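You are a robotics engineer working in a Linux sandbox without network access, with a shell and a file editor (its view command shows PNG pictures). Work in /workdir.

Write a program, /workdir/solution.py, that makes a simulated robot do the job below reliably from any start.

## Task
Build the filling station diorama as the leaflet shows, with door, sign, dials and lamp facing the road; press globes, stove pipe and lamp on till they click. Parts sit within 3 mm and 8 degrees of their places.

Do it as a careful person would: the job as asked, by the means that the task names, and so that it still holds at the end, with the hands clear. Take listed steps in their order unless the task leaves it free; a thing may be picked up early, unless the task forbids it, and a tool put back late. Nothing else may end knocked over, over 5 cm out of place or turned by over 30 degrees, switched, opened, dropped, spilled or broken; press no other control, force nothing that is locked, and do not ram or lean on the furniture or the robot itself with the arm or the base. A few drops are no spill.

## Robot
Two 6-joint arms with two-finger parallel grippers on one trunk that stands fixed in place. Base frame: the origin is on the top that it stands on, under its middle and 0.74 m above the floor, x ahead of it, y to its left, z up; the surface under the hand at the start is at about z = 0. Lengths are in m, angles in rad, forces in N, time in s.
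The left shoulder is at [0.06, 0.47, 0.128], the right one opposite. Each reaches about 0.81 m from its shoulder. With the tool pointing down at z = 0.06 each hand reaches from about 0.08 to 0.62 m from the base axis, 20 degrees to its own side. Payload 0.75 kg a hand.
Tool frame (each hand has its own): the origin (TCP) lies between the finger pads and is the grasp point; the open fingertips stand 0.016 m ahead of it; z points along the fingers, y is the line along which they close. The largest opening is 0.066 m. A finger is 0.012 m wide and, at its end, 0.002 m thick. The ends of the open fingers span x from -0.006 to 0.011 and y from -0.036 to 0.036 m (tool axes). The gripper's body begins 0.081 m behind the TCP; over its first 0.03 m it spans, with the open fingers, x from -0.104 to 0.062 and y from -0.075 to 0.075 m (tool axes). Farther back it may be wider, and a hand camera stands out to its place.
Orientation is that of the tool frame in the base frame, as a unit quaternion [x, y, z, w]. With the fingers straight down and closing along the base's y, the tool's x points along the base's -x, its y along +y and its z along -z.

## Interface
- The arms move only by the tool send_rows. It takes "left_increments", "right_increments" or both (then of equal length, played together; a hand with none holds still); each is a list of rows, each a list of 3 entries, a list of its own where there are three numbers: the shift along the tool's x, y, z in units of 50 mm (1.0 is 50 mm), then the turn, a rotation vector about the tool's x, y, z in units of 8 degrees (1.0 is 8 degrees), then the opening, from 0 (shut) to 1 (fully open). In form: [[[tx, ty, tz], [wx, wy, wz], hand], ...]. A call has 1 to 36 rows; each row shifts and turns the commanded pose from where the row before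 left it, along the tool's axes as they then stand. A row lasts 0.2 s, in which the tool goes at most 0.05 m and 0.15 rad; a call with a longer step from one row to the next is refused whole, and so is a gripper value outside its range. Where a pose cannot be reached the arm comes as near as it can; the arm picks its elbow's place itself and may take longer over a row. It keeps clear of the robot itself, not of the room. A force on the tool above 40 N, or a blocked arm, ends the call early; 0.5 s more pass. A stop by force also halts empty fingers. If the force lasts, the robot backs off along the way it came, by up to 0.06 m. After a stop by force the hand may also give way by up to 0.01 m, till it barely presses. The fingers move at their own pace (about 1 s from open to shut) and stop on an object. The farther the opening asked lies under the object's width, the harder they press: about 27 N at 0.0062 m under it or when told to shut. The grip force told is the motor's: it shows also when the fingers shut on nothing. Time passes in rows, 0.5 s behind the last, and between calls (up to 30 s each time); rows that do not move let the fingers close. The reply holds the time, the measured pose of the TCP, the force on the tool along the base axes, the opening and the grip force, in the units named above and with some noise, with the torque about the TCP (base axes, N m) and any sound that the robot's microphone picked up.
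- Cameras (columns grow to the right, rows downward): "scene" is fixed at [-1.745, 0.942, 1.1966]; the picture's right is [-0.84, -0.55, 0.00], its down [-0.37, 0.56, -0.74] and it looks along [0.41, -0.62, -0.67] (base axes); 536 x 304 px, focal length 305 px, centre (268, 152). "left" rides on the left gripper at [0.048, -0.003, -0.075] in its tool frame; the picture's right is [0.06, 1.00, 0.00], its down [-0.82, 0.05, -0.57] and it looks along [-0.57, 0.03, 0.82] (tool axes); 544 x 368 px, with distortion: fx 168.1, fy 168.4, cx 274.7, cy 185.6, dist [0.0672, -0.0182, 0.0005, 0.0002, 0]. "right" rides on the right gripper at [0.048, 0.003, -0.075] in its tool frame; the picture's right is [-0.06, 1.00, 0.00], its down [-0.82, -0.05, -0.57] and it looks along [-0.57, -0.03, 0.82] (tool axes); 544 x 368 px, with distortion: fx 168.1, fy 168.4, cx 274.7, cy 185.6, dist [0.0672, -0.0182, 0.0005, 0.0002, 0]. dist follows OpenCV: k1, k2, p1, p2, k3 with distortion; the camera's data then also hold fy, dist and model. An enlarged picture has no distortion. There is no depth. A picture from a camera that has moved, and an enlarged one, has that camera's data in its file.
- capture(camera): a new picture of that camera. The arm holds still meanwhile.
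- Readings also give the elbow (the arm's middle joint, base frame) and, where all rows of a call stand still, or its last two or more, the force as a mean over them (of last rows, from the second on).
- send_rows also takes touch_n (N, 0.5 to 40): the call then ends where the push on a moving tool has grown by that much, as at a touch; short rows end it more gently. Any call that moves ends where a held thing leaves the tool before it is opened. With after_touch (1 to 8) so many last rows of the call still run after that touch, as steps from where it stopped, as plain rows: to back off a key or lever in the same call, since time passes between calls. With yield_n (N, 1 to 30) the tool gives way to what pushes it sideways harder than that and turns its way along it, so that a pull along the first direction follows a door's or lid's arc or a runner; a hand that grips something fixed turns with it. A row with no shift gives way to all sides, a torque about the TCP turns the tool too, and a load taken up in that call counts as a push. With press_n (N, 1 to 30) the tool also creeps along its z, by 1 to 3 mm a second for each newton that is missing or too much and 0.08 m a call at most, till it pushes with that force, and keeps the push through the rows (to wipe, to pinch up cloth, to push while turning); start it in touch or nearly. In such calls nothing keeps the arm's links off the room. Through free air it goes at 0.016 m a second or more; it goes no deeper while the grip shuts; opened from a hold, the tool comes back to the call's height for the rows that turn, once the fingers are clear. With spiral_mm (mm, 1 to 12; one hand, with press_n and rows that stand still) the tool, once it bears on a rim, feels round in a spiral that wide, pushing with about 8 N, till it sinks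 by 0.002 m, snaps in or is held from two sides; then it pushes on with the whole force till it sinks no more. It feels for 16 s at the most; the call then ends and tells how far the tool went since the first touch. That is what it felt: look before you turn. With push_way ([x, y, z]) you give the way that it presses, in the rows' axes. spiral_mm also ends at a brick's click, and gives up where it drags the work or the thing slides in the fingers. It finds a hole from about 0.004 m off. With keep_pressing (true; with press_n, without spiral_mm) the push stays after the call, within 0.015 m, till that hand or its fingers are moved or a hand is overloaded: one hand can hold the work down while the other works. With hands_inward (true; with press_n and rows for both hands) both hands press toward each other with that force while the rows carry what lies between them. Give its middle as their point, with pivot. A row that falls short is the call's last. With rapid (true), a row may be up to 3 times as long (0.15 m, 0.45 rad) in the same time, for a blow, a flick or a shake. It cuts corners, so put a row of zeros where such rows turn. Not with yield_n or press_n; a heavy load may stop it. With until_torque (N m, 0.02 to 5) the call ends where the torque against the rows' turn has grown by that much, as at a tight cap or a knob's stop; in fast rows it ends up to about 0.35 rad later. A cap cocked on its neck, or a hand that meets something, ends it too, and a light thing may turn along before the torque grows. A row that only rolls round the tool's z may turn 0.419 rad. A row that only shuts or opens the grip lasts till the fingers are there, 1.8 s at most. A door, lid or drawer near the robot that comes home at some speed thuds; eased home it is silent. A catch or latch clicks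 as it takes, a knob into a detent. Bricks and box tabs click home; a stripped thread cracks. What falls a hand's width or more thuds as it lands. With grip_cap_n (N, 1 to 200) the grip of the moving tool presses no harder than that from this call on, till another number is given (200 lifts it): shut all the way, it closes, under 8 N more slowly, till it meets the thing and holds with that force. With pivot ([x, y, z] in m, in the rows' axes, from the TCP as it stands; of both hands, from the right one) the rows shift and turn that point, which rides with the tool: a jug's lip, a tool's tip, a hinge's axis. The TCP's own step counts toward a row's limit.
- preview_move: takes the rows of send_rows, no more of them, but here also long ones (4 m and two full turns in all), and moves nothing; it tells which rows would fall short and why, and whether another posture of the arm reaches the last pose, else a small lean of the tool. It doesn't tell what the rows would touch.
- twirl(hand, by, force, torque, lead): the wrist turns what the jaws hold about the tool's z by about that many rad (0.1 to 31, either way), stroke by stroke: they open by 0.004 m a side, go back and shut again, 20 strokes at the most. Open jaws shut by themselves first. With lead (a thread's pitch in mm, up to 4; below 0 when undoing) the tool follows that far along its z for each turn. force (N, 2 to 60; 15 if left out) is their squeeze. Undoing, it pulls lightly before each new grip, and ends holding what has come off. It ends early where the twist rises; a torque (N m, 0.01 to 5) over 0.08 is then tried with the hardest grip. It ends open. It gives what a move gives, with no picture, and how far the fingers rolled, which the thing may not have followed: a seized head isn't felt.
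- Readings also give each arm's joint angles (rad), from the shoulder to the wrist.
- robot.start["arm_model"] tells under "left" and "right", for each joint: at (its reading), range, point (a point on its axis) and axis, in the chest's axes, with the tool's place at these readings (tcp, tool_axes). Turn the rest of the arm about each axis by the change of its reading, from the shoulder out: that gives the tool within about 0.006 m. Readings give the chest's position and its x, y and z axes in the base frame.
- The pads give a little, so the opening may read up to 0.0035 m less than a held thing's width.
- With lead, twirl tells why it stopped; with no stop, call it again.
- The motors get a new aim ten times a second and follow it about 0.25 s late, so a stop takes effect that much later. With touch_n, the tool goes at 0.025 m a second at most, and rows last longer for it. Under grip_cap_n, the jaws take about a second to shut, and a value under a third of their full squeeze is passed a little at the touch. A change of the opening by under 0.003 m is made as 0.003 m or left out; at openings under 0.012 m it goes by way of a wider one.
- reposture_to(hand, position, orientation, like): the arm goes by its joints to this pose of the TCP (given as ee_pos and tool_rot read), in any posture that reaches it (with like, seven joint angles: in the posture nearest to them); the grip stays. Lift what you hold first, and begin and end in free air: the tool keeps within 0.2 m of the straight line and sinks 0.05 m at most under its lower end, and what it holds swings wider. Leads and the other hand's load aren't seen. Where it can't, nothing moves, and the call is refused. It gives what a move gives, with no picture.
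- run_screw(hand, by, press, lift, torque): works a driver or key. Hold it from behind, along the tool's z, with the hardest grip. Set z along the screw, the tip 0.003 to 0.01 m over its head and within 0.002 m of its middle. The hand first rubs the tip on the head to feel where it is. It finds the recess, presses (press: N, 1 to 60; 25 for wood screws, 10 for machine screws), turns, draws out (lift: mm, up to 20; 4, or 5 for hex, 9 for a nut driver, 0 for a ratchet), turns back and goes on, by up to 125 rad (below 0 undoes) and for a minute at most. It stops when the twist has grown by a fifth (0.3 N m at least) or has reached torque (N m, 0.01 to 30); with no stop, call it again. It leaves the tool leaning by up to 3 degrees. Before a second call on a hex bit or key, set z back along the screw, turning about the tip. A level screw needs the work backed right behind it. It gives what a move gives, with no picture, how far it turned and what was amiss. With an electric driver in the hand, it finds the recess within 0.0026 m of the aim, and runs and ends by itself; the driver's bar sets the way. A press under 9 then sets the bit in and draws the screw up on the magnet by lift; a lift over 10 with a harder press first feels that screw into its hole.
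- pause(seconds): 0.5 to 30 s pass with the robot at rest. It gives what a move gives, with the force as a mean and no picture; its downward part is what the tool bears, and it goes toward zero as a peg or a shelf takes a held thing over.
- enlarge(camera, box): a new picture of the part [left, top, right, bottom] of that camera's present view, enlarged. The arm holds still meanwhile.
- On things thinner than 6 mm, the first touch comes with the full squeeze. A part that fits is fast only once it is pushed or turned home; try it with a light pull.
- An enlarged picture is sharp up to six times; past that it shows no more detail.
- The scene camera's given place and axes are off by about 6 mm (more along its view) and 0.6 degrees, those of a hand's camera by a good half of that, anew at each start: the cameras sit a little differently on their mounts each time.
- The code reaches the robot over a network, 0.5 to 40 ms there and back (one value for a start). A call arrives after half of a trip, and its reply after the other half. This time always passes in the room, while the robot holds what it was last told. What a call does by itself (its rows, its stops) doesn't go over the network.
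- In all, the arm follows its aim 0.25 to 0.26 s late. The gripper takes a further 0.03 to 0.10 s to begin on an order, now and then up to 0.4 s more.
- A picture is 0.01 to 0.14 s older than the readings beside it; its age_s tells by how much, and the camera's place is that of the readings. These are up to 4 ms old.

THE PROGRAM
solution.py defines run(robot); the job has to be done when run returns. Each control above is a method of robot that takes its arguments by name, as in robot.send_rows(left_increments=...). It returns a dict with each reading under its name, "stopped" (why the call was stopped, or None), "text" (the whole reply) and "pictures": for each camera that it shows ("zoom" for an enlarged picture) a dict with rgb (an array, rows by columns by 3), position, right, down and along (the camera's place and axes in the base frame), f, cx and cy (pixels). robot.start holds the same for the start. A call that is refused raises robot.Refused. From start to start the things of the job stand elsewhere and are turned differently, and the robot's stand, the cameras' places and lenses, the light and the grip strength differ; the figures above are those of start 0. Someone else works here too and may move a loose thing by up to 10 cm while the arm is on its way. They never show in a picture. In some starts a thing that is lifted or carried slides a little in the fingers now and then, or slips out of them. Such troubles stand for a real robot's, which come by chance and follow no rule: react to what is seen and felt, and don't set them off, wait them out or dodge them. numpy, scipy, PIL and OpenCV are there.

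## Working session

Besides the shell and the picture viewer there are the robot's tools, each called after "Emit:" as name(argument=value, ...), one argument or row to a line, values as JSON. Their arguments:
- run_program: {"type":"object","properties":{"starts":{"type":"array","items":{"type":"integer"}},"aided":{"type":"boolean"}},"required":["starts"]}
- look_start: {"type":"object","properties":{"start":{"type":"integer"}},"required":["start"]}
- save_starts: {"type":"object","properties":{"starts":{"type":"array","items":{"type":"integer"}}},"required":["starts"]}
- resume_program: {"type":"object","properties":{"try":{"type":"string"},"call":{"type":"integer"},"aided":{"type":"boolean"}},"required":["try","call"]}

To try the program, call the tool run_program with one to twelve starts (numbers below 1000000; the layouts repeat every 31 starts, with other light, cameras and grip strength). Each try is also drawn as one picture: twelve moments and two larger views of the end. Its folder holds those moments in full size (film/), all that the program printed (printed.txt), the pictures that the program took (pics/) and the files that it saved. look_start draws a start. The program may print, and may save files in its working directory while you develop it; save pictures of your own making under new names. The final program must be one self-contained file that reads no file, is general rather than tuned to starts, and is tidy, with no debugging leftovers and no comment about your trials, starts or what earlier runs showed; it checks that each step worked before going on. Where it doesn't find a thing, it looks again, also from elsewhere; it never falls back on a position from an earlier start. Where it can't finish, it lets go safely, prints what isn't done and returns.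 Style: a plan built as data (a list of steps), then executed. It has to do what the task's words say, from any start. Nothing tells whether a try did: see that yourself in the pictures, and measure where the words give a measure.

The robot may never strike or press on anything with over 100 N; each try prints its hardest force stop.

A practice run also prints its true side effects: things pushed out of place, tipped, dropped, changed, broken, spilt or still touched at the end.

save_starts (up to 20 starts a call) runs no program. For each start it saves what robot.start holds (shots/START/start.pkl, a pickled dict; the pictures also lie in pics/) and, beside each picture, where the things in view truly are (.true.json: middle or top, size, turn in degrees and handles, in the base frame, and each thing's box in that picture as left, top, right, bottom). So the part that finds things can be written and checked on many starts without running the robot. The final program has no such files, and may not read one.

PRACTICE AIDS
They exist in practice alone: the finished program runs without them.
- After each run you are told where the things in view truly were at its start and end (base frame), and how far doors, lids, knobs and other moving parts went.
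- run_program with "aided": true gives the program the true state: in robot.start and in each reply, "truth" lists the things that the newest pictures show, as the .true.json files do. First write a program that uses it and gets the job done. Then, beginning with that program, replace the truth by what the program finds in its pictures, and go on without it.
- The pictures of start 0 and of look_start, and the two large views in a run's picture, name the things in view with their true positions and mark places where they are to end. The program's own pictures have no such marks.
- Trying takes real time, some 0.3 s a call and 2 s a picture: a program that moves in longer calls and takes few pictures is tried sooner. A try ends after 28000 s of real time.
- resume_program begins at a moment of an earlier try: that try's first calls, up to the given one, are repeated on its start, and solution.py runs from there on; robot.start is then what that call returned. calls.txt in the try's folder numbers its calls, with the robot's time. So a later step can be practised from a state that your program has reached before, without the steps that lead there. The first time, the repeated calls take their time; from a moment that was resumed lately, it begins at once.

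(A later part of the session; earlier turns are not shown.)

```bash
cd /workdir && ls && wc -l src/*.py
```

```text
an1.py
build.py
crop.py
debug.py
dev.py
ed.py
exlib.py
fake.py
fitdims.py
jl.py
kin_test.py
lg.py
lib.py
mont.py
pal.py
pics
plot.py
rp.py
runs
rv.py
rv2.py
shots
show.py
sm.sh
solution.py
src
src_ctx3
src_ctx4
src_ctx5
src_ctx6
st.py
start0
t1.py
t10.py
t11.py
t12.py
t13.py
t14.py
t15.py
t16.py
t2.py
t20.py
t21.py
t22.py
t23.py
t24.py
t25.py
t26.py
t27.py
t28.py
t29.py
t3.py
t30.py
t30b.py
t31.py
t32.py
t33.py
t34.py
t35.py
t36.py
t37.py
t38.py
t39.py
t4.py
t40.py
t41.py
t42.py
t43.py
t44.py
t5.py
t6.py
t7.py
t8.py
t9.py
tab.py
v
x1.py
x2.py
x3.py
x4.py
    23 src/00_head.py
    58 src/05_paints.py
   213 src/10_geom.py
   185 src/20_models.py
    75 src/25_kit.py
   225 src/30_vision.py
   364 src/35_detect.py
   120 src/40_kin.py
    76 src/45_belief.py
   174 src/50_arm.py
   245 src/55_room.py
    37 src/58_parts.py
   140 src/60_survey.py
   134 src/65_grasp.py
   141 src/70_handle.py
   134 src/75_insert.py
    57 src/80_job.py
    39 src/90_plan.py
  2440 total
```

```bash
cd /workdir && cat src/00_head.py src/05_paints.py src/10_geom.py src/20_models.py src/25_kit.py
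```

```text
"""Builds the filling station diorama with two arms and their hand cameras.

Every part is modelled as a few convex solids. The models are fitted to the edges in the hand
cameras' pictures: to find the parts, to measure how the arms truly stand, and to line a held part
up with its place. Grasps and regrasps are searched for with the arms' kinematics and a model of
the gripper. The job itself is the list PLAN at the end of the file.
"""
from contextlib import suppress
from dataclasses import dataclass, replace
from functools import cached_property, lru_cache
from itertools import product
from typing import NamedTuple

import cv2
import numpy as np
from scipy.linalg import block_diag
from scipy.spatial.transform import Rotation

MM = 0.001
DEG = np.pi / 180
X, Y, Z = np.eye(3)
HANDS = ("left", "right")



# Colour under good light; how much darker and brighter it may look (log units); how much of its
# saturation gloss may take away; how far its hue may stray; how much an edge of it is to be trusted.
PALETTE = {
    "table": ((210, 209, 202), 0.9, 0.25, 0.5, 0.045, 1.0),
    "mat": ((100, 130, 165), 0.7, 0.22, 0.15, 0.045, 1.0),
    "paving": ((195, 194, 185), 0.6, 0.22, 0.5, 0.045, 1.0),
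    "road": ((97, 98, 102), 0.55, 0.25, 0.5, 0.045, 1.0),
    "floor": ((155, 119, 83), 0.7, 0.22, 0.2, 0.05, 1.0),
    "grass": ((121, 142, 77), 0.6, 0.28, 0.2, 0.07, 0.3),
    "hedge": ((88, 106, 62), 1.1, 0.25, 0.3, 0.06, 1.0),
    "walnut": ((110, 68, 47), 1.2, 0.35, 0.7, 0.06, 1.0),
    "wood": ((165, 135, 92), 1.1, 0.25, 0.45, 0.05, 1.0),
    "oak": ((230, 190, 118), 0.9, 0.2, 0.35, 0.045, 1.0),
    "cream": ((205, 197, 168), 1.2, 0.22, 0.5, 0.05, 1.0),
    "white": ((225, 225, 217), 1.25, 0.2, 0.5, 0.06, 1.0),
    "grey": ((158, 159, 156), 1.0, 0.3, 0.5, 0.055, 1.0),
    "brick": ((150, 84, 62), 0.9, 0.3, 0.35, 0.055, 1.0),
    "green": ((55, 120, 84), 1.15, 0.3, 0.4, 0.1, 1.0),
    "glass": ((101, 130, 158), 1.1, 0.25, 0.3, 0.06, 1.0),
    "red": ((225, 58, 54), 1.2, 0.6, 0.68, 0.06, 1.0),
    "yellow": ((235, 190, 48), 1.1, 0.35, 0.5, 0.09, 1.0),
    "blue": ((46, 88, 205), 1.4, 0.3, 0.45, 0.06, 1.0),
    "black": ((52, 53, 55), 1.0, 0.45, 0.5, 0.07, 1.0),
    "hand": ((47, 47, 47), 1.0, 0.55, 0.5, 0.08, 1.0),
    "other": ((128, 128, 128), 3.0, 3.0, 0.0, 3.0, 0.0),
}
CHROMA = np.float32([[1, 0, -1], [-1, 2, -1]]).T / np.sqrt([2, 6], dtype=np.float32)


def tone(rgb):
    """A colour as its brightness (log units) and two chromaticities."""
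    mean = rgb.mean(-1, keepdims=True)
    return np.concatenate([np.log(mean + 12), rgb @ CHROMA / (mean + 3)], -1)


PAINTS = list(PALETTE)
PAINT_RGB = np.array([p[0] for p in PALETTE.values()], np.float32)
PAINT_TONE = tone(PAINT_RGB)
PAINT_HUE = np.arctan2(PAINT_TONE[:, 2], PAINT_TONE[:, 1])
PAINT_RANGE = np.float32(np.c_[[p[1:5] for p in PALETTE.values()], np.cos(PAINT_HUE), np.sin(PAINT_HUE),
                               np.hypot(PAINT_TONE[:, 1], PAINT_TONE[:, 2])])
PAINT_TRUST = np.array([p[5] for p in PALETTE.values()] + [0.8])
GROUND_PAINTS = [PAINTS.index(name) for name in ("table", "mat", "paving", "road")]


def likeness(tones, paint):
    """How well colours (as tones) suit the paints, from 0 to 1; paint -1 suits everything fairly."""
    level, a, b = np.moveaxis(tones - PAINT_TONE[paint], -1, 0)
    dark, bright, gloss, stray, cos, sin, saturation = np.moveaxis(PAINT_RANGE[paint], -1, 0)
    along, across = a * cos + b * sin, b * cos - a * sin
    grain = stray ** 2 + 9 * np.exp(-2 * tones[..., 0])
    faded = np.maximum(np.maximum(along, -gloss * saturation - along), 0)
    dimmed = np.maximum(np.maximum(level - bright, -dark - level), 0)
    misfit = across ** 2 / grain + faded ** 2 / (grain + (0.12 * saturation) ** 2) + (dimmed / 0.22) ** 2
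    return np.where(paint < 0, 0.6, np.exp(-0.5 * misfit))


# ---------------------------------------------------------------- poses (4 x 4 matrices)

def frame(rot=np.eye(3), pos=(0, 0, 0)):
    out = np.zeros(np.broadcast_shapes(rot.shape[:-2], np.shape(pos)[:-1]) + (4, 4))
    out[..., :3, :3], out[..., :3, 3], out[..., 3, 3] = rot, pos, 1
    return out


def shift(x=0.0, y=0.0, z=0.0):
    return frame(pos=(x, y, z))


def spin(vector):
    return cv2.Rodrigues(np.array(vector, float))[0]


def turn(axis, angle):
    return frame(spin(np.asarray(axis) * angle))


def rotvec(rot):
    return Rotation.from_matrix(rot[..., :3, :3]).as_rotvec()


def inv(pose):
    back = pose[..., :3, :3].swapaxes(-1, -2)
    return frame(back, -(back @ pose[..., :3, 3:])[..., 0])


def apply(pose, points):
    """One point or a list of them, moved by one pose or by each of a stack."""
    offset = pose[..., :3, 3] if np.ndim(points) == 1 else pose[..., None, :3, 3]
    return np.asarray(points) @ pose[..., :3, :3].swapaxes(-1, -2) + offset


def unit(v):
    return v / (np.linalg.norm(v, axis=-1, keepdims=True) + 1e-15)


def norm(v):
    return float(np.linalg.norm(v))


def nudge(step, about):
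    """The motion that shifts the point `about` by step[:3] and turns by step[3:] around it."""
    rot = spin(step[3:])
    return frame(rot, about + step[:3] - rot @ about)


def gap(new, old, about):
    """The step for which nudge(step, about) @ old is new."""
    move = new @ inv(old)
    return np.r_[apply(move, about) - about, rotvec(move)]


def carry(offset):
    """Turns a small step about one point into the same step about a point `offset` from it."""
    out = np.eye(6)
    out[:3, 3:] = np.cross(np.eye(3), offset).T
    return out


def spread(metres, degrees):
    """Covariance of a step, from its standard deviations."""
    return np.diag(np.r_[np.ones(3) * metres, np.ones(3) * degrees * DEG] ** 2)


# ---------------------------------------------------------------- convex solids and bodies

class Solid:
    """A convex solid spanned by a stack of rings (in mm), its edges rounded by `fillet`."""

    def __init__(self, rings, paint, fillet=0.0, crease=35.0, decal=False):
        v = np.asarray(rings, float) * MM
        nxt = np.roll(v, -1, axis=1)
        self.paint, self.fillet, self.decal = PAINTS.index(paint), fillet * MM, decal
        self.points = v.reshape(-1, 3)
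        self.middle = self.points.mean(0)
        self.radius = np.linalg.norm(self.points - self.middle, axis=1).max() + 2 * self.fillet
        sides = unit(np.cross(nxt[1:] - v[:-1], v[1:] - nxt[:-1]))
        caps = unit(np.cross(v - v.mean(1, keepdims=True), nxt - v).sum(1))[[0, -1]] * [[-1], [1]]
        if caps[1] @ (v[-1].mean(0) - v[0].mean(0)) < 0:
            sides, caps = -sides, -caps
        bands = np.concatenate([np.broadcast_to(caps[0], v[:1].shape), sides,
                                np.broadcast_to(caps[1], v[:1].shape)])
        edges = [np.stack([v, nxt, bands[:-1], bands[1:]], 2).reshape(-1, 4, 3),
                 np.stack([v[:-1], v[1:], np.roll(sides, 1, axis=1), sides], 2).reshape(-1, 4, 3)]
        self.edges = np.concatenate(edges)
        self.sharp = np.sum(self.edges[:, 2] * self.edges[:, 3], 1) < np.cos(crease * DEG)
        self.normals = np.concatenate([sides.reshape(-1, 3), caps])
        if fillet:
            bevels = unit(self.edges[self.sharp, 2] + self.edges[self.sharp, 3])
            self.normals = np.concatenate([self.normals, bevels])
        self.offsets = (self.normals @ self.points.T).max(1) + self.fillet
        if decal:
            self.edges = np.stack([v[1], nxt[1], bands[-1], bands[-1]], 1)
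            self.sharp = np.ones(len(self.edges), bool)

    def depth(self, points):
        """How far points lie outside the solid (a lower bound; negative inside)."""
        return (points @ self.normals.T - self.offsets).max(-1)


class Model:
    def __init__(self, solids):
        self.solids = solids
        self.firm = [s for s in solids if not s.decal]
        self.edges = np.concatenate([s.edges for s in solids])
        self.sharp = np.concatenate([s.sharp for s in solids])
        self.fillet = np.concatenate([np.full(len(s.edges), s.fillet) for s in solids])
        self.flat = np.concatenate([np.full(len(s.edges), s.decal) for s in solids])
        self.middles = np.array([s.middle for s in solids])
        self.radii = np.array([s.radius for s in solids])
        self.points = np.concatenate([s.points for s in self.firm])
        self.pad = np.concatenate([np.full(len(s.points), s.fillet) for s in self.firm])
        self.low = (self.points - self.pad[:, None]).min(0)
        self.high = (self.points + self.pad[:, None]).max(0)
        self.middle = (self.low + self.high) / 2
        self.radius = np.linalg.norm(self.points - self.middle, axis=1).max() + self.pad.max()


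@dataclass(eq=False)
class Body:
    model: Model
    pose: np.ndarray

    @property
    def middle(self):
        return apply(self.pose, self.model.middle)


def cast(bodies, eye, rays):
    """For unit rays from one point: distance, paint, normal and body number of what each hits."""
    count = len(rays)
    dist, paint = np.full(count, 9.0), np.full(count, -1)
    normal, owner = np.zeros((count, 3)), np.full(count, -1)
    for number, body in enumerate(bodies):
        rot, model = body.pose[:3, :3], body.model
        start, ways = (eye - body.pose[:3, 3]) @ rot, rays @ rot
        towards = model.middle - start
        if towards @ towards > model.radius ** 2 and \
                (ways @ towards).max(initial=0) ** 2 < towards @ towards - model.radius ** 2:
            continue
        towards = model.middles - start
        beyond = np.sum(towards ** 2, 1) - model.radii ** 2
        near = towards @ ways.T > np.where(beyond > 0, np.sqrt(np.abs(beyond)), -np.inf)[:, None]
        for k in np.flatnonzero(near.any(1)):
            solid, which = model.solids[k], np.flatnonzero(near[k])
            slope = ways[which] @ solid.normals.T + 1e-14
            reach = (solid.offsets - solid.normals @ start) / slope
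            entry = np.where(slope < 0, reach, -np.inf)
            face = entry.argmax(1)
            first = entry[np.arange(len(which)), face]
            hit = (first > 0) & (first < np.where(slope > 0, reach, np.inf).min(1)) & (first < dist[which])
            which = which[hit]
            dist[which], paint[which], owner[which] = first[hit], solid.paint, number
            normal[which] = solid.normals[face[hit]] @ rot.T
    return dist, paint, normal, owner


def clearance(bodies, points, horizon=0.03):
    """For each point the distance to the nearest body, capped at `horizon`."""
    out = np.full(len(points), horizon)
    centre = points.mean(0)
    extent = np.sqrt(np.sum((points - centre) ** 2, 1).max())
    for body in bodies:
        if norm(body.middle - centre) > extent + body.model.radius + horizon:
            continue
        local = (points - body.pose[:3, 3]) @ body.pose[:3, :3]
        close = np.flatnonzero(np.all((local > body.model.low - horizon) & (local < body.model.high + horizon), 1))
        if len(close):
            for solid in body.model.firm:
                out[close] = np.minimum(out[close], solid.depth(local[close]))
    return out


def box(x, y, z, paint, fillet=0.0):
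    """A box between the given bounds (mm); a single number stands for plus and minus that."""
    (x0, x1), (y0, y1), (z0, z1) = (np.sort(np.ones(2) * b if np.ndim(b) else [-b, b]) + [fillet, -fillet]
                                    for b in (x, y, z))
    ring = [(x0, y0), (x1, y0), (x1, y1), (x0, y1)]
    return Solid([[(*p, h) for p in ring] for h in (z0, z1)], paint, fillet)


def lathe(profile, paint, at=(0, 0, 0), sides=24, rot=np.eye(3), crease=35.0):
    """A solid of revolution from (radius, height) pairs; with four sides a square prism."""
    angle = (np.arange(sides) + 0.5) * 2 * np.pi / sides
    scale = np.sqrt(2) if sides == 4 else 1.0
    rings = [np.c_[scale * r * np.cos(angle), scale * r * np.sin(angle), np.full(sides, h)] for r, h in profile]
    return Solid(np.array(rings) @ rot.T + at, paint, crease=crease)


def rod(a, b, radius, paint):
    way = np.subtract(b, a)
    rot = Rotation.align_vectors([way], [Z])[0].as_matrix()
    return lathe([(radius, 0), (radius, norm(way))], paint, a, 12, rot, 100)


def decal(face, level, outline, paint, layer=1):
    """A painted patch on a face ("+z", "-y" ...) at that level; outline: two spans, or a polygon."""
    if len(outline) == 2:
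        (a0, a1), (b0, b1) = (b if np.ndim(b) else (-b, b) for b in outline)
        outline = [(a0, b0), (a1, b0), (a1, b1), (a0, b1)]
    axis, lift = "xyz".index(face[1]), (0.01 if face[0] == "+" else -0.01) * layer
    return Solid([np.insert(np.array(outline, float), axis, h, axis=1) for h in (level, level + lift)],
                 paint, decal=True)


def disc(a, b, radius):
    angle = np.arange(24) * np.pi / 12
    return np.c_[a + radius * np.cos(angle), b + radius * np.sin(angle)]



# ---------------------------------------------------------------- the kit, in mm
# Each model stands on z = 0 and faces -y, the side of the road.

def peg(x, y, z, radius, height, paint, nose=2.5, tip=0.55, sides=16):
    profile = [(radius, 0), (radius, height - nose), (radius * tip, height)]
    return lathe(profile, paint, (x, y, z), sides, crease=50)


def trough(x, y, z, length, width, wall, height, paint):
    """Four low walls round a slot of the given inner size."""
    a, b, up = length / 2, width / 2, (z, z + height)
    return [s for side in (-1, 1) for s in (
        box((x - a - wall, x + a + wall), (y + side * b, y + side * (b + wall)), up, paint),
        box((x + side * a, x + side * (a + wall)), (y - b, y + b), up, paint))]


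def table_model():
    return Model([box((-400, 700), 900, (-30, 0), "table")])


def board_model():
    return Model([box(390, 150, (-9, -0.3), "wood"), decal("+z", -0.3, (389.7, 149.7), "mat", 30),
                  lathe([(3, 0), (3, 11)], "other", (352, 22, 0), 8)])


def base_model():
    top, tall, core, lip, slot = 16.14§, 75.65§, 4.92§, 8.95§, 2.97§
    cx, cy, sx, sy = -65.11§, 41.31§, 50.08§, 31.04§
    ex, ey = 138.27§, 88.62§
    solids = [box(140, 90, (0, top), "walnut", 1.5), decal("+z", top, (ex, ey), "paving"),
              decal("+z", top, (ex, (-ey, -70.37§)), "road", 2),
              decal("+z", top, ((-113.40§, -16.58§), (10.74§, 72.44§)), "floor", 2),
              decal("+z", top, ((-1.16§, ex), (27.67§, ey)), "grass", 2)]
    up, low = (top, top + tall), (top, top + 74.61§)
    pr, ph, pn, pt = 2.50§, 7.10§, 1.54§, 0.50§
    for a, b in product((-1, 1), repeat=2):
        x, y = cx + a * sx, cy + b * sy
        solids += [box((x - core, x + core), (y - core, y + core), up, "cream"), peg(x, y, up[1], pr, ph, "cream", pn, pt)]
        for side in (-1, 1):
            solids += [box((x - a * core, x - a * lip), (y + side * slot, y + side * core), low, "cream"),
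                       box((x + side * slot, x + side * core), (y - b * core, y - b * lip), low, "cream")]
    x, y, d, r, h, n, t = -65.05§, 44.11§, 12.99§, 2.29§, 7.94§, 1.57§, 0.59§
    solids += [peg(x + s * d, y, top, r, h, "white", n, t) for s in (-1, 1)]
    x, y, d, r, h, n, t = 55.07§, -45.86§, 44.14§, 2.97§, 7.82§, 2.43§, 0.63§
    solids += [peg(x + s * d, y, top, r, h, "white", n, t) for s in (-1, 1)]
    solids += [peg(31.95§, 46.20§, top, 3.91§, 7.93§, "white", 1.92§, 0.75§), peg(118.01§, 21.72§, top, 2.38§, 8.88§, "white", 0.75§, 0.75§)]
    return Model(solids + trough(80.10§, 75.37§, top, 77.88§, 5.37§, 1.73§, 8.90§, "hedge"))


def finger_model():
    """One finger in the tool's frame, shut."""
    rings = []
    for back, y1 in ((0, 1.44), (42, 21.2), (70, 29)):
        x0, x1, y0 = -1.1 - 0.39 * back, 8.9 + 0.19 * back, -0.2 + 0.11 * back
        rings.append([(x, y, 15 - back) for x, y in ((x0, y0), (x1, y0), (x1, y1), (x0, y1))])
    knuckle = lathe([(10.2, 6.5), (10.2, 30)], "other", (18.2, 0, -50.5), 12, spin(-X * np.pi / 2))
    return Model([Solid(rings, "hand"), knuckle, box((-29, 23), (6, 34), (-77, -45), "other")])


def slab(length, height, paint, fillet):
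    return box(length / 2, 2.5, (0, height), paint, fillet)


def back_model():
    return Model([slab(89.07§, 75.98§, "brick", 1.0)])


def side_model():
    w, z0, z1, rim, bar = 13.95§, 32.55§, 60.54§, 2.27§, 1.00§
    solids = [slab(51.08§, 76.09§, "brick", 1.0)]
    for face, level in (("-y", -2.5), ("+y", 2.5)):
        solids.append(decal(face, level, (w, (z0, z1)), "white"))
        middle = (z0 + z1) / 2
        solids += [decal(face, level, ((a * bar, a * (w - rim)), span), "glass", 2)
                   for a in (-1, 1) for span in ((z0 + rim, middle - bar), (middle + bar, z1 - rim))]
    return Model(solids)


def front_model():
    w, sill, head, x0, x1 = 44.48§, 23.54§, 60.18§, -35.22§, 9.18§
    spans = [(w, (0, sill)), (w, (head, 75.89§)), ((-w, x0), (sill, head)), ((x1, w), (sill, head)),
             ((-14.96§, -12.51§), (sill, head))]
    return Model([box(x, 2.5, z, "green") for x, z in spans]
                 + [decal("-y", -2.5, ((13.43§, 36.79§), (1.70§, 58.29§)), "white"),
                    decal("-y", -2.5, ((17.31§, 32.79§), (31.36§, 53.60§)), "glass", 2),
                    decal("-y", -2.5, (39.20§, (63.36§, 72.77§)), "white"),
                    decal("-y", -2.5, (37.10§, (66.97§, 69.34§)), "red", 2)])


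def sign_model():
    return Model([slab(72, 30, "grey", 1.0), decal("-y", -2.5, (35.05§, (9.69§, 29.48§)), "red"),
                  decal("-y", -2.5, (33.44§, (10.99§, 27.45§)), "white", 2)])


def fence_model():
    w, half, top, sill = 37.98§, 2.95§, 39.90§, 12.11§
    pickets = [box((x - half, x + half), 2.45, (sill - 1, top), "white", 0.8) for x in np.linspace(half - w, w - half, 8)]
    return Model(pickets + [box(w, 2.5, (0, sill), "white", 0.8), box(w, 2.5, (28.14§, 34.03§), "white", 0.5)])


def counter_model():
    z, r, d = 28.53§, 2.80§, 13
    return Model([box(21.96§, 8.97§, (0, z), "walnut", 0.5), box(23.01§, 10.08§, (z, 30.32§), "oak", 0.5)]
                 + [decal("-z", 0, disc(s * d, 0, r), "black") for s in (-1, 1)])


def roof_model():
    top = 9.14§
    x, y, a, b, h = -9.07§, 11.14§, 16.93§, 12.93§, 22.00§
    c, d, e = 0.70§, 14.43§, 10.41§
    return Model([box(60.06§, 40.78§, (0, top), "cream", 0.6), decal("+z", top, (57.98§, 38.90§), "road"),
                  box((x - a, x + a), (y - b, y + b), (top, h), "cream", 0.8),
                  peg(40.04§, 20.06§, top, 2.42§, 7.92§, "cream", 1.75§, 0.56§)]
                 + [decal("+z", h, ((x + s * c, x + s * d), (y - e, y + e)), "glass") for s in (-1, 1)]
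                 + trough(-0.06§, -30.83§, top, 72.97§, 5.84§, 2.44§, 7.69§, "cream"))


def island_model():
    top, d, r, h, n, t = 10.76§, 23.04§, 3.99§, 9.20§, 2.21§, 0.71§
    first, width, pitch, z0, z1 = -53.20§, 13.08§, 21.34§, 1.95§, 9.18§
    return Model([box(54.95§, 14.87§, (0, top), "white", 1.5)] + [peg(s * d, 0, top, r, h, "white", n, t, 4) for s in (-1, 1)]
                 + [decal(face, 15 * s, ((-s * x, -s * (x + width)), (z0, z1)), "black")
                    for face, s in (("-y", -1), ("+y", 1)) for x in first + pitch * np.arange(5)])


def pump_model(paint):
    w, d, top, zc = 10.93§, 8.39§, 53.78§, 41.60§
    hose = [(w, -3.18§, 37.92§), (w, -3.29§, 24.38§), (w, 0.09§, 15.68§), (w, 2.84§, 28.59§), (w, 2.85§, 44.95§)]
    lw = 7.54§
    return Model([box(w, d, (0, top), paint, 1.2), peg(0, 0, top, 2.47§, 6.91§, paint, 1.45§, 0.50§),
                  decal("-y", -d, disc(0, zc, 8.50§), "black"), decal("-y", -d, disc(0, zc, 7.58§), "white", 2),
                  decal("-y", -d, (lw, (7.47§, 27.73§)), "white"), decal("-y", -d, (lw, (15.57§, 20.64§)), "black", 2),
                  decal("-z", 0, (4, 4), "black")]
                 + [rod(a, b, 1.1, "black") for a, b in zip(hose, hose[1:])])


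def drum_model():
    r, hoop, top, half = 11.1, 11.91§, 32.12§, 0.3
    return Model([lathe([(r, 0), (r, top - half)], "blue")]
                 + [lathe([(hoop, z - half), (hoop, z + half)], "blue") for z in (0.80§, 12.58§, 22.35§, top - half)])


def pipe_model():
    socket, shaft, cap, z0, z1 = 7.48§, 6.01§, 8.53§, 30.95§, 12.21§
    return Model([lathe([(socket, 0), (socket, 9.38§), (shaft, z1)], "black", crease=60),
                  lathe([(shaft, z1), (shaft, z0)], "black"),
                  lathe([(cap, z0), (cap, 32.60§), (1.03§, 37.21§)], "black")])


def lamp_model():
    foot, stem, pole, z0, z1, z2 = 7.91§, 6.43§, 3.01§, 14.63§, 42.21§, 92.06§
    reach, top, z3, z4 = -20.08§, 103.95§, 97.12§, 90.06§
    arm = [(0, 0, z2), (0, 0, 99.75§), (0, -4.62§, top), (0, -17.94§, 103.99§), (0, reach, 101.86§), (0, reach, z3)]
    return Model([lathe([(foot, 0), (foot, 10.12§), (stem, z0)], "green", crease=60),
                  lathe([(stem, z0), (stem, 38.18§), (pole, z1)], "green", crease=60),
                  lathe([(pole, z1), (pole, z2)], "green", sides=16),
                  lathe([(8.97§, z4), (9.08§, 90.87§), (2.82§, z3)], "green", (0, reach, 0)),
                  lathe([(1.38§, 86.32§), (3.33§, 87.13§), (4.16§, z4)], "white", (0, reach, 0), 12),
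                  decal("-z", 0, disc(0, 0, 3.68§), "black")]
                 + [rod(a, b, 1.89§, "green") for a, b in zip(arm, arm[1:])])


def globe_model():
    neck, z = 6.74§, 7.91§
    ball = [(neck, z), (9.02§, 12.17§), (10.08§, 16.00§), (9.51§, 20.84§), (6.71§, 24.71§), (2.45§, 26.55§), (0.3, 26.76§)]
    return Model([lathe([(6.71§, 0), (neck, z)], "white"), lathe(ball, "white", crease=80),
                  decal("-z", 0, disc(0, 0, 3.2), "grey")])


def rack_model(length):
    return Model([box(length / 2, (s * 3§, s * 8§), (0, 10§), "wood", 0.5) for s in (-1, 1)])


def keep_out_model():
    """The space behind the board in which the leaflet leans, and the walls."""
    steps = [box((-290, 290), (165 + 35 * k, 420), (-9, 45 + 50 * k), "other") for k in range(6)]
    return Model(steps + [box(900, (335, 420), (-9, 600), "other"), box((620, 700), 600, (-9, 600), "other")])


def trunk_model():
    """The mast at the origin, and the plinths of the two arms."""
    tiers = [(0, 0, 65, 100), (0, 0, 32, 700)] + [(60, y, r, h) for y in (-470, 470) for r, h in ((112, 20), (78, 80), (60, 170))]
    return Model([lathe([(r, 0), (r, h)], "other", (x, y, 0)) for x, y, r, h in tiers])


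BALL_RADIUS, BALL_HEIGHT = 10 * MM, 17 * MM
UPRIGHT, UPSIDE_DOWN = np.eye(3), spin(X * np.pi)
ON_FACE, ON_BACK, ON_LEFT, ON_RIGHT = (spin(axis * np.pi / 2) for axis in (X, -X, -Y, Y))


class Hold(NamedTuple):
    """Where a part may be gripped (mm). Held so, it has to slide the last `slide` mm to its seat by itself."""
    axis: np.ndarray
    point: tuple
    dislike: float = 0.0
    slide: float = 0.0


@dataclass(eq=False)
class Kind:
    """What is known of a part beforehand.

    rests: the ways it may lie. turns: in how many ways round it fits (0: any).
    mark: the radius of a faint ring that alone tells its underside from its top.
    printed: the spans of x and z (mm) in which its front is printed and its back is plain.
    rolls: how far (degrees) it may roll about its own axis between the pads."""
    model: Model
    rests: list
    turns: int
    holds: list = ()
    ball: bool = False
    racked: bool = False
    mark: float = 0.0
    printed: tuple = ()
    rolls: float = 0.0

    def __post_init__(self):
        self.rests, self.holds = np.array(self.rests), [Hold(*hold) for hold in self.holds]
        self.rack = rack_model(1.2 * self.model.high[0] / MM)
        self.ways_round = np.array([turn(Z, 2 * np.pi * k / (self.turns or 24)) for k in range(self.turns or 24)])
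        self.reverse = nudge(np.r_[0, 0, 0, np.pi * X], self.model.middle) if self.mark else turn(Z, np.pi * bool(self.printed))
        self.look_alikes = np.concatenate([self.ways_round, self.reverse @ self.ways_round])

    @cached_property
    def in_rack(self):
        return Kind(Model(self.model.solids + self.rack.solids), [UPRIGHT], self.turns)


def upper_edge(height, *places):
    return [(Y, (s * x, 0, height), x / 12) for x in places for s in ((1, -1) if x else (1,))]


def pump_kind(paint):
    return Kind(pump_model(paint), [UPRIGHT, ON_FACE, ON_BACK, ON_LEFT, ON_RIGHT], 1,
                [(axis, (0, 0, z), dislike + (axis is X) / 4) for axis in (X, Y) for z, dislike in ((44, 0), (34, 0.2))],
                printed=((-6.5, 6.5), (9, 49)))


KINDS = {
    "front": Kind(front_model(), [UPRIGHT], 1, upper_edge(66, 0, 10, 20), racked=True, printed=((15, 35), (22, 70))),
    "back": Kind(back_model(), [UPRIGHT], 2, upper_edge(66, 0, 10, 20), racked=True),
    "side": Kind(side_model(), [UPRIGHT], 2, upper_edge(66, 0, 6) + [(X, (0, 0, 70), 3, 25)], racked=True),
    "roof": Kind(roof_model(), [UPRIGHT], 1, [(Y, (-9, 11, 18), 0), (Y, (-2, 11, 18), 0), (X, (-9, 9, 18), 0.3)]),
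    "red pump": pump_kind("red"),
    "yellow pump": pump_kind("yellow"),
    "drum": Kind(drum_model(), [UPRIGHT, ON_FACE], 0, [(Y, (0, 0, 16), 0), (Y, (0, 0, 24), 0.1)], mark=4.7 * MM),
    "counter": Kind(counter_model(), [UPRIGHT, ON_FACE, ON_LEFT, UPSIDE_DOWN], 2,
                    [(Y, (0, 0, 21), 0), (Y, (0, 0, 14), 0.3), (Y, (10, 0, 18), 0.5), (X, (0, 0, 21), 0.5),
                     (X, (0, 0, 14), 0.6), (Z, (0, 0, 15), 0.5)]),
    "island": Kind(island_model(), [UPRIGHT], 2, [(Y, (0, 0, 6.5), 0)]),
    "lamp": Kind(lamp_model(), [UPRIGHT, ON_LEFT, ON_RIGHT], 1,
                 [(spin(Z * a * DEG) @ Y, (0, 0, 30), 0) for a in range(0, 180, 15)]
                 + [(spin(Z * a * DEG) @ Y, (0, 0, z), z / 20 - 1.5) for a in (-15, 0, 15) for z in (52, 72)], rolls=5.0),
    "fence": Kind(fence_model(), [UPRIGHT], 2, upper_edge(30, 0, 10), racked=True),
    "sign": Kind(sign_model(), [UPRIGHT], 1, upper_edge(21, 0, 12), racked=True, printed=((-30, 30), (13, 26))),
    "pipe": Kind(pipe_model(), [UPRIGHT, ON_FACE], 0, [(Y, (0, 0, 17), 0), (Y, (0, 0, 21), 0.1), (Y, (0, 0, 6), 0.5)]),
    "globe": Kind(globe_model(), [UPRIGHT, spin(X * 80 * DEG), UPSIDE_DOWN], 0, [(Y, (0, 0, 17), 0)], ball=True),
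}
```

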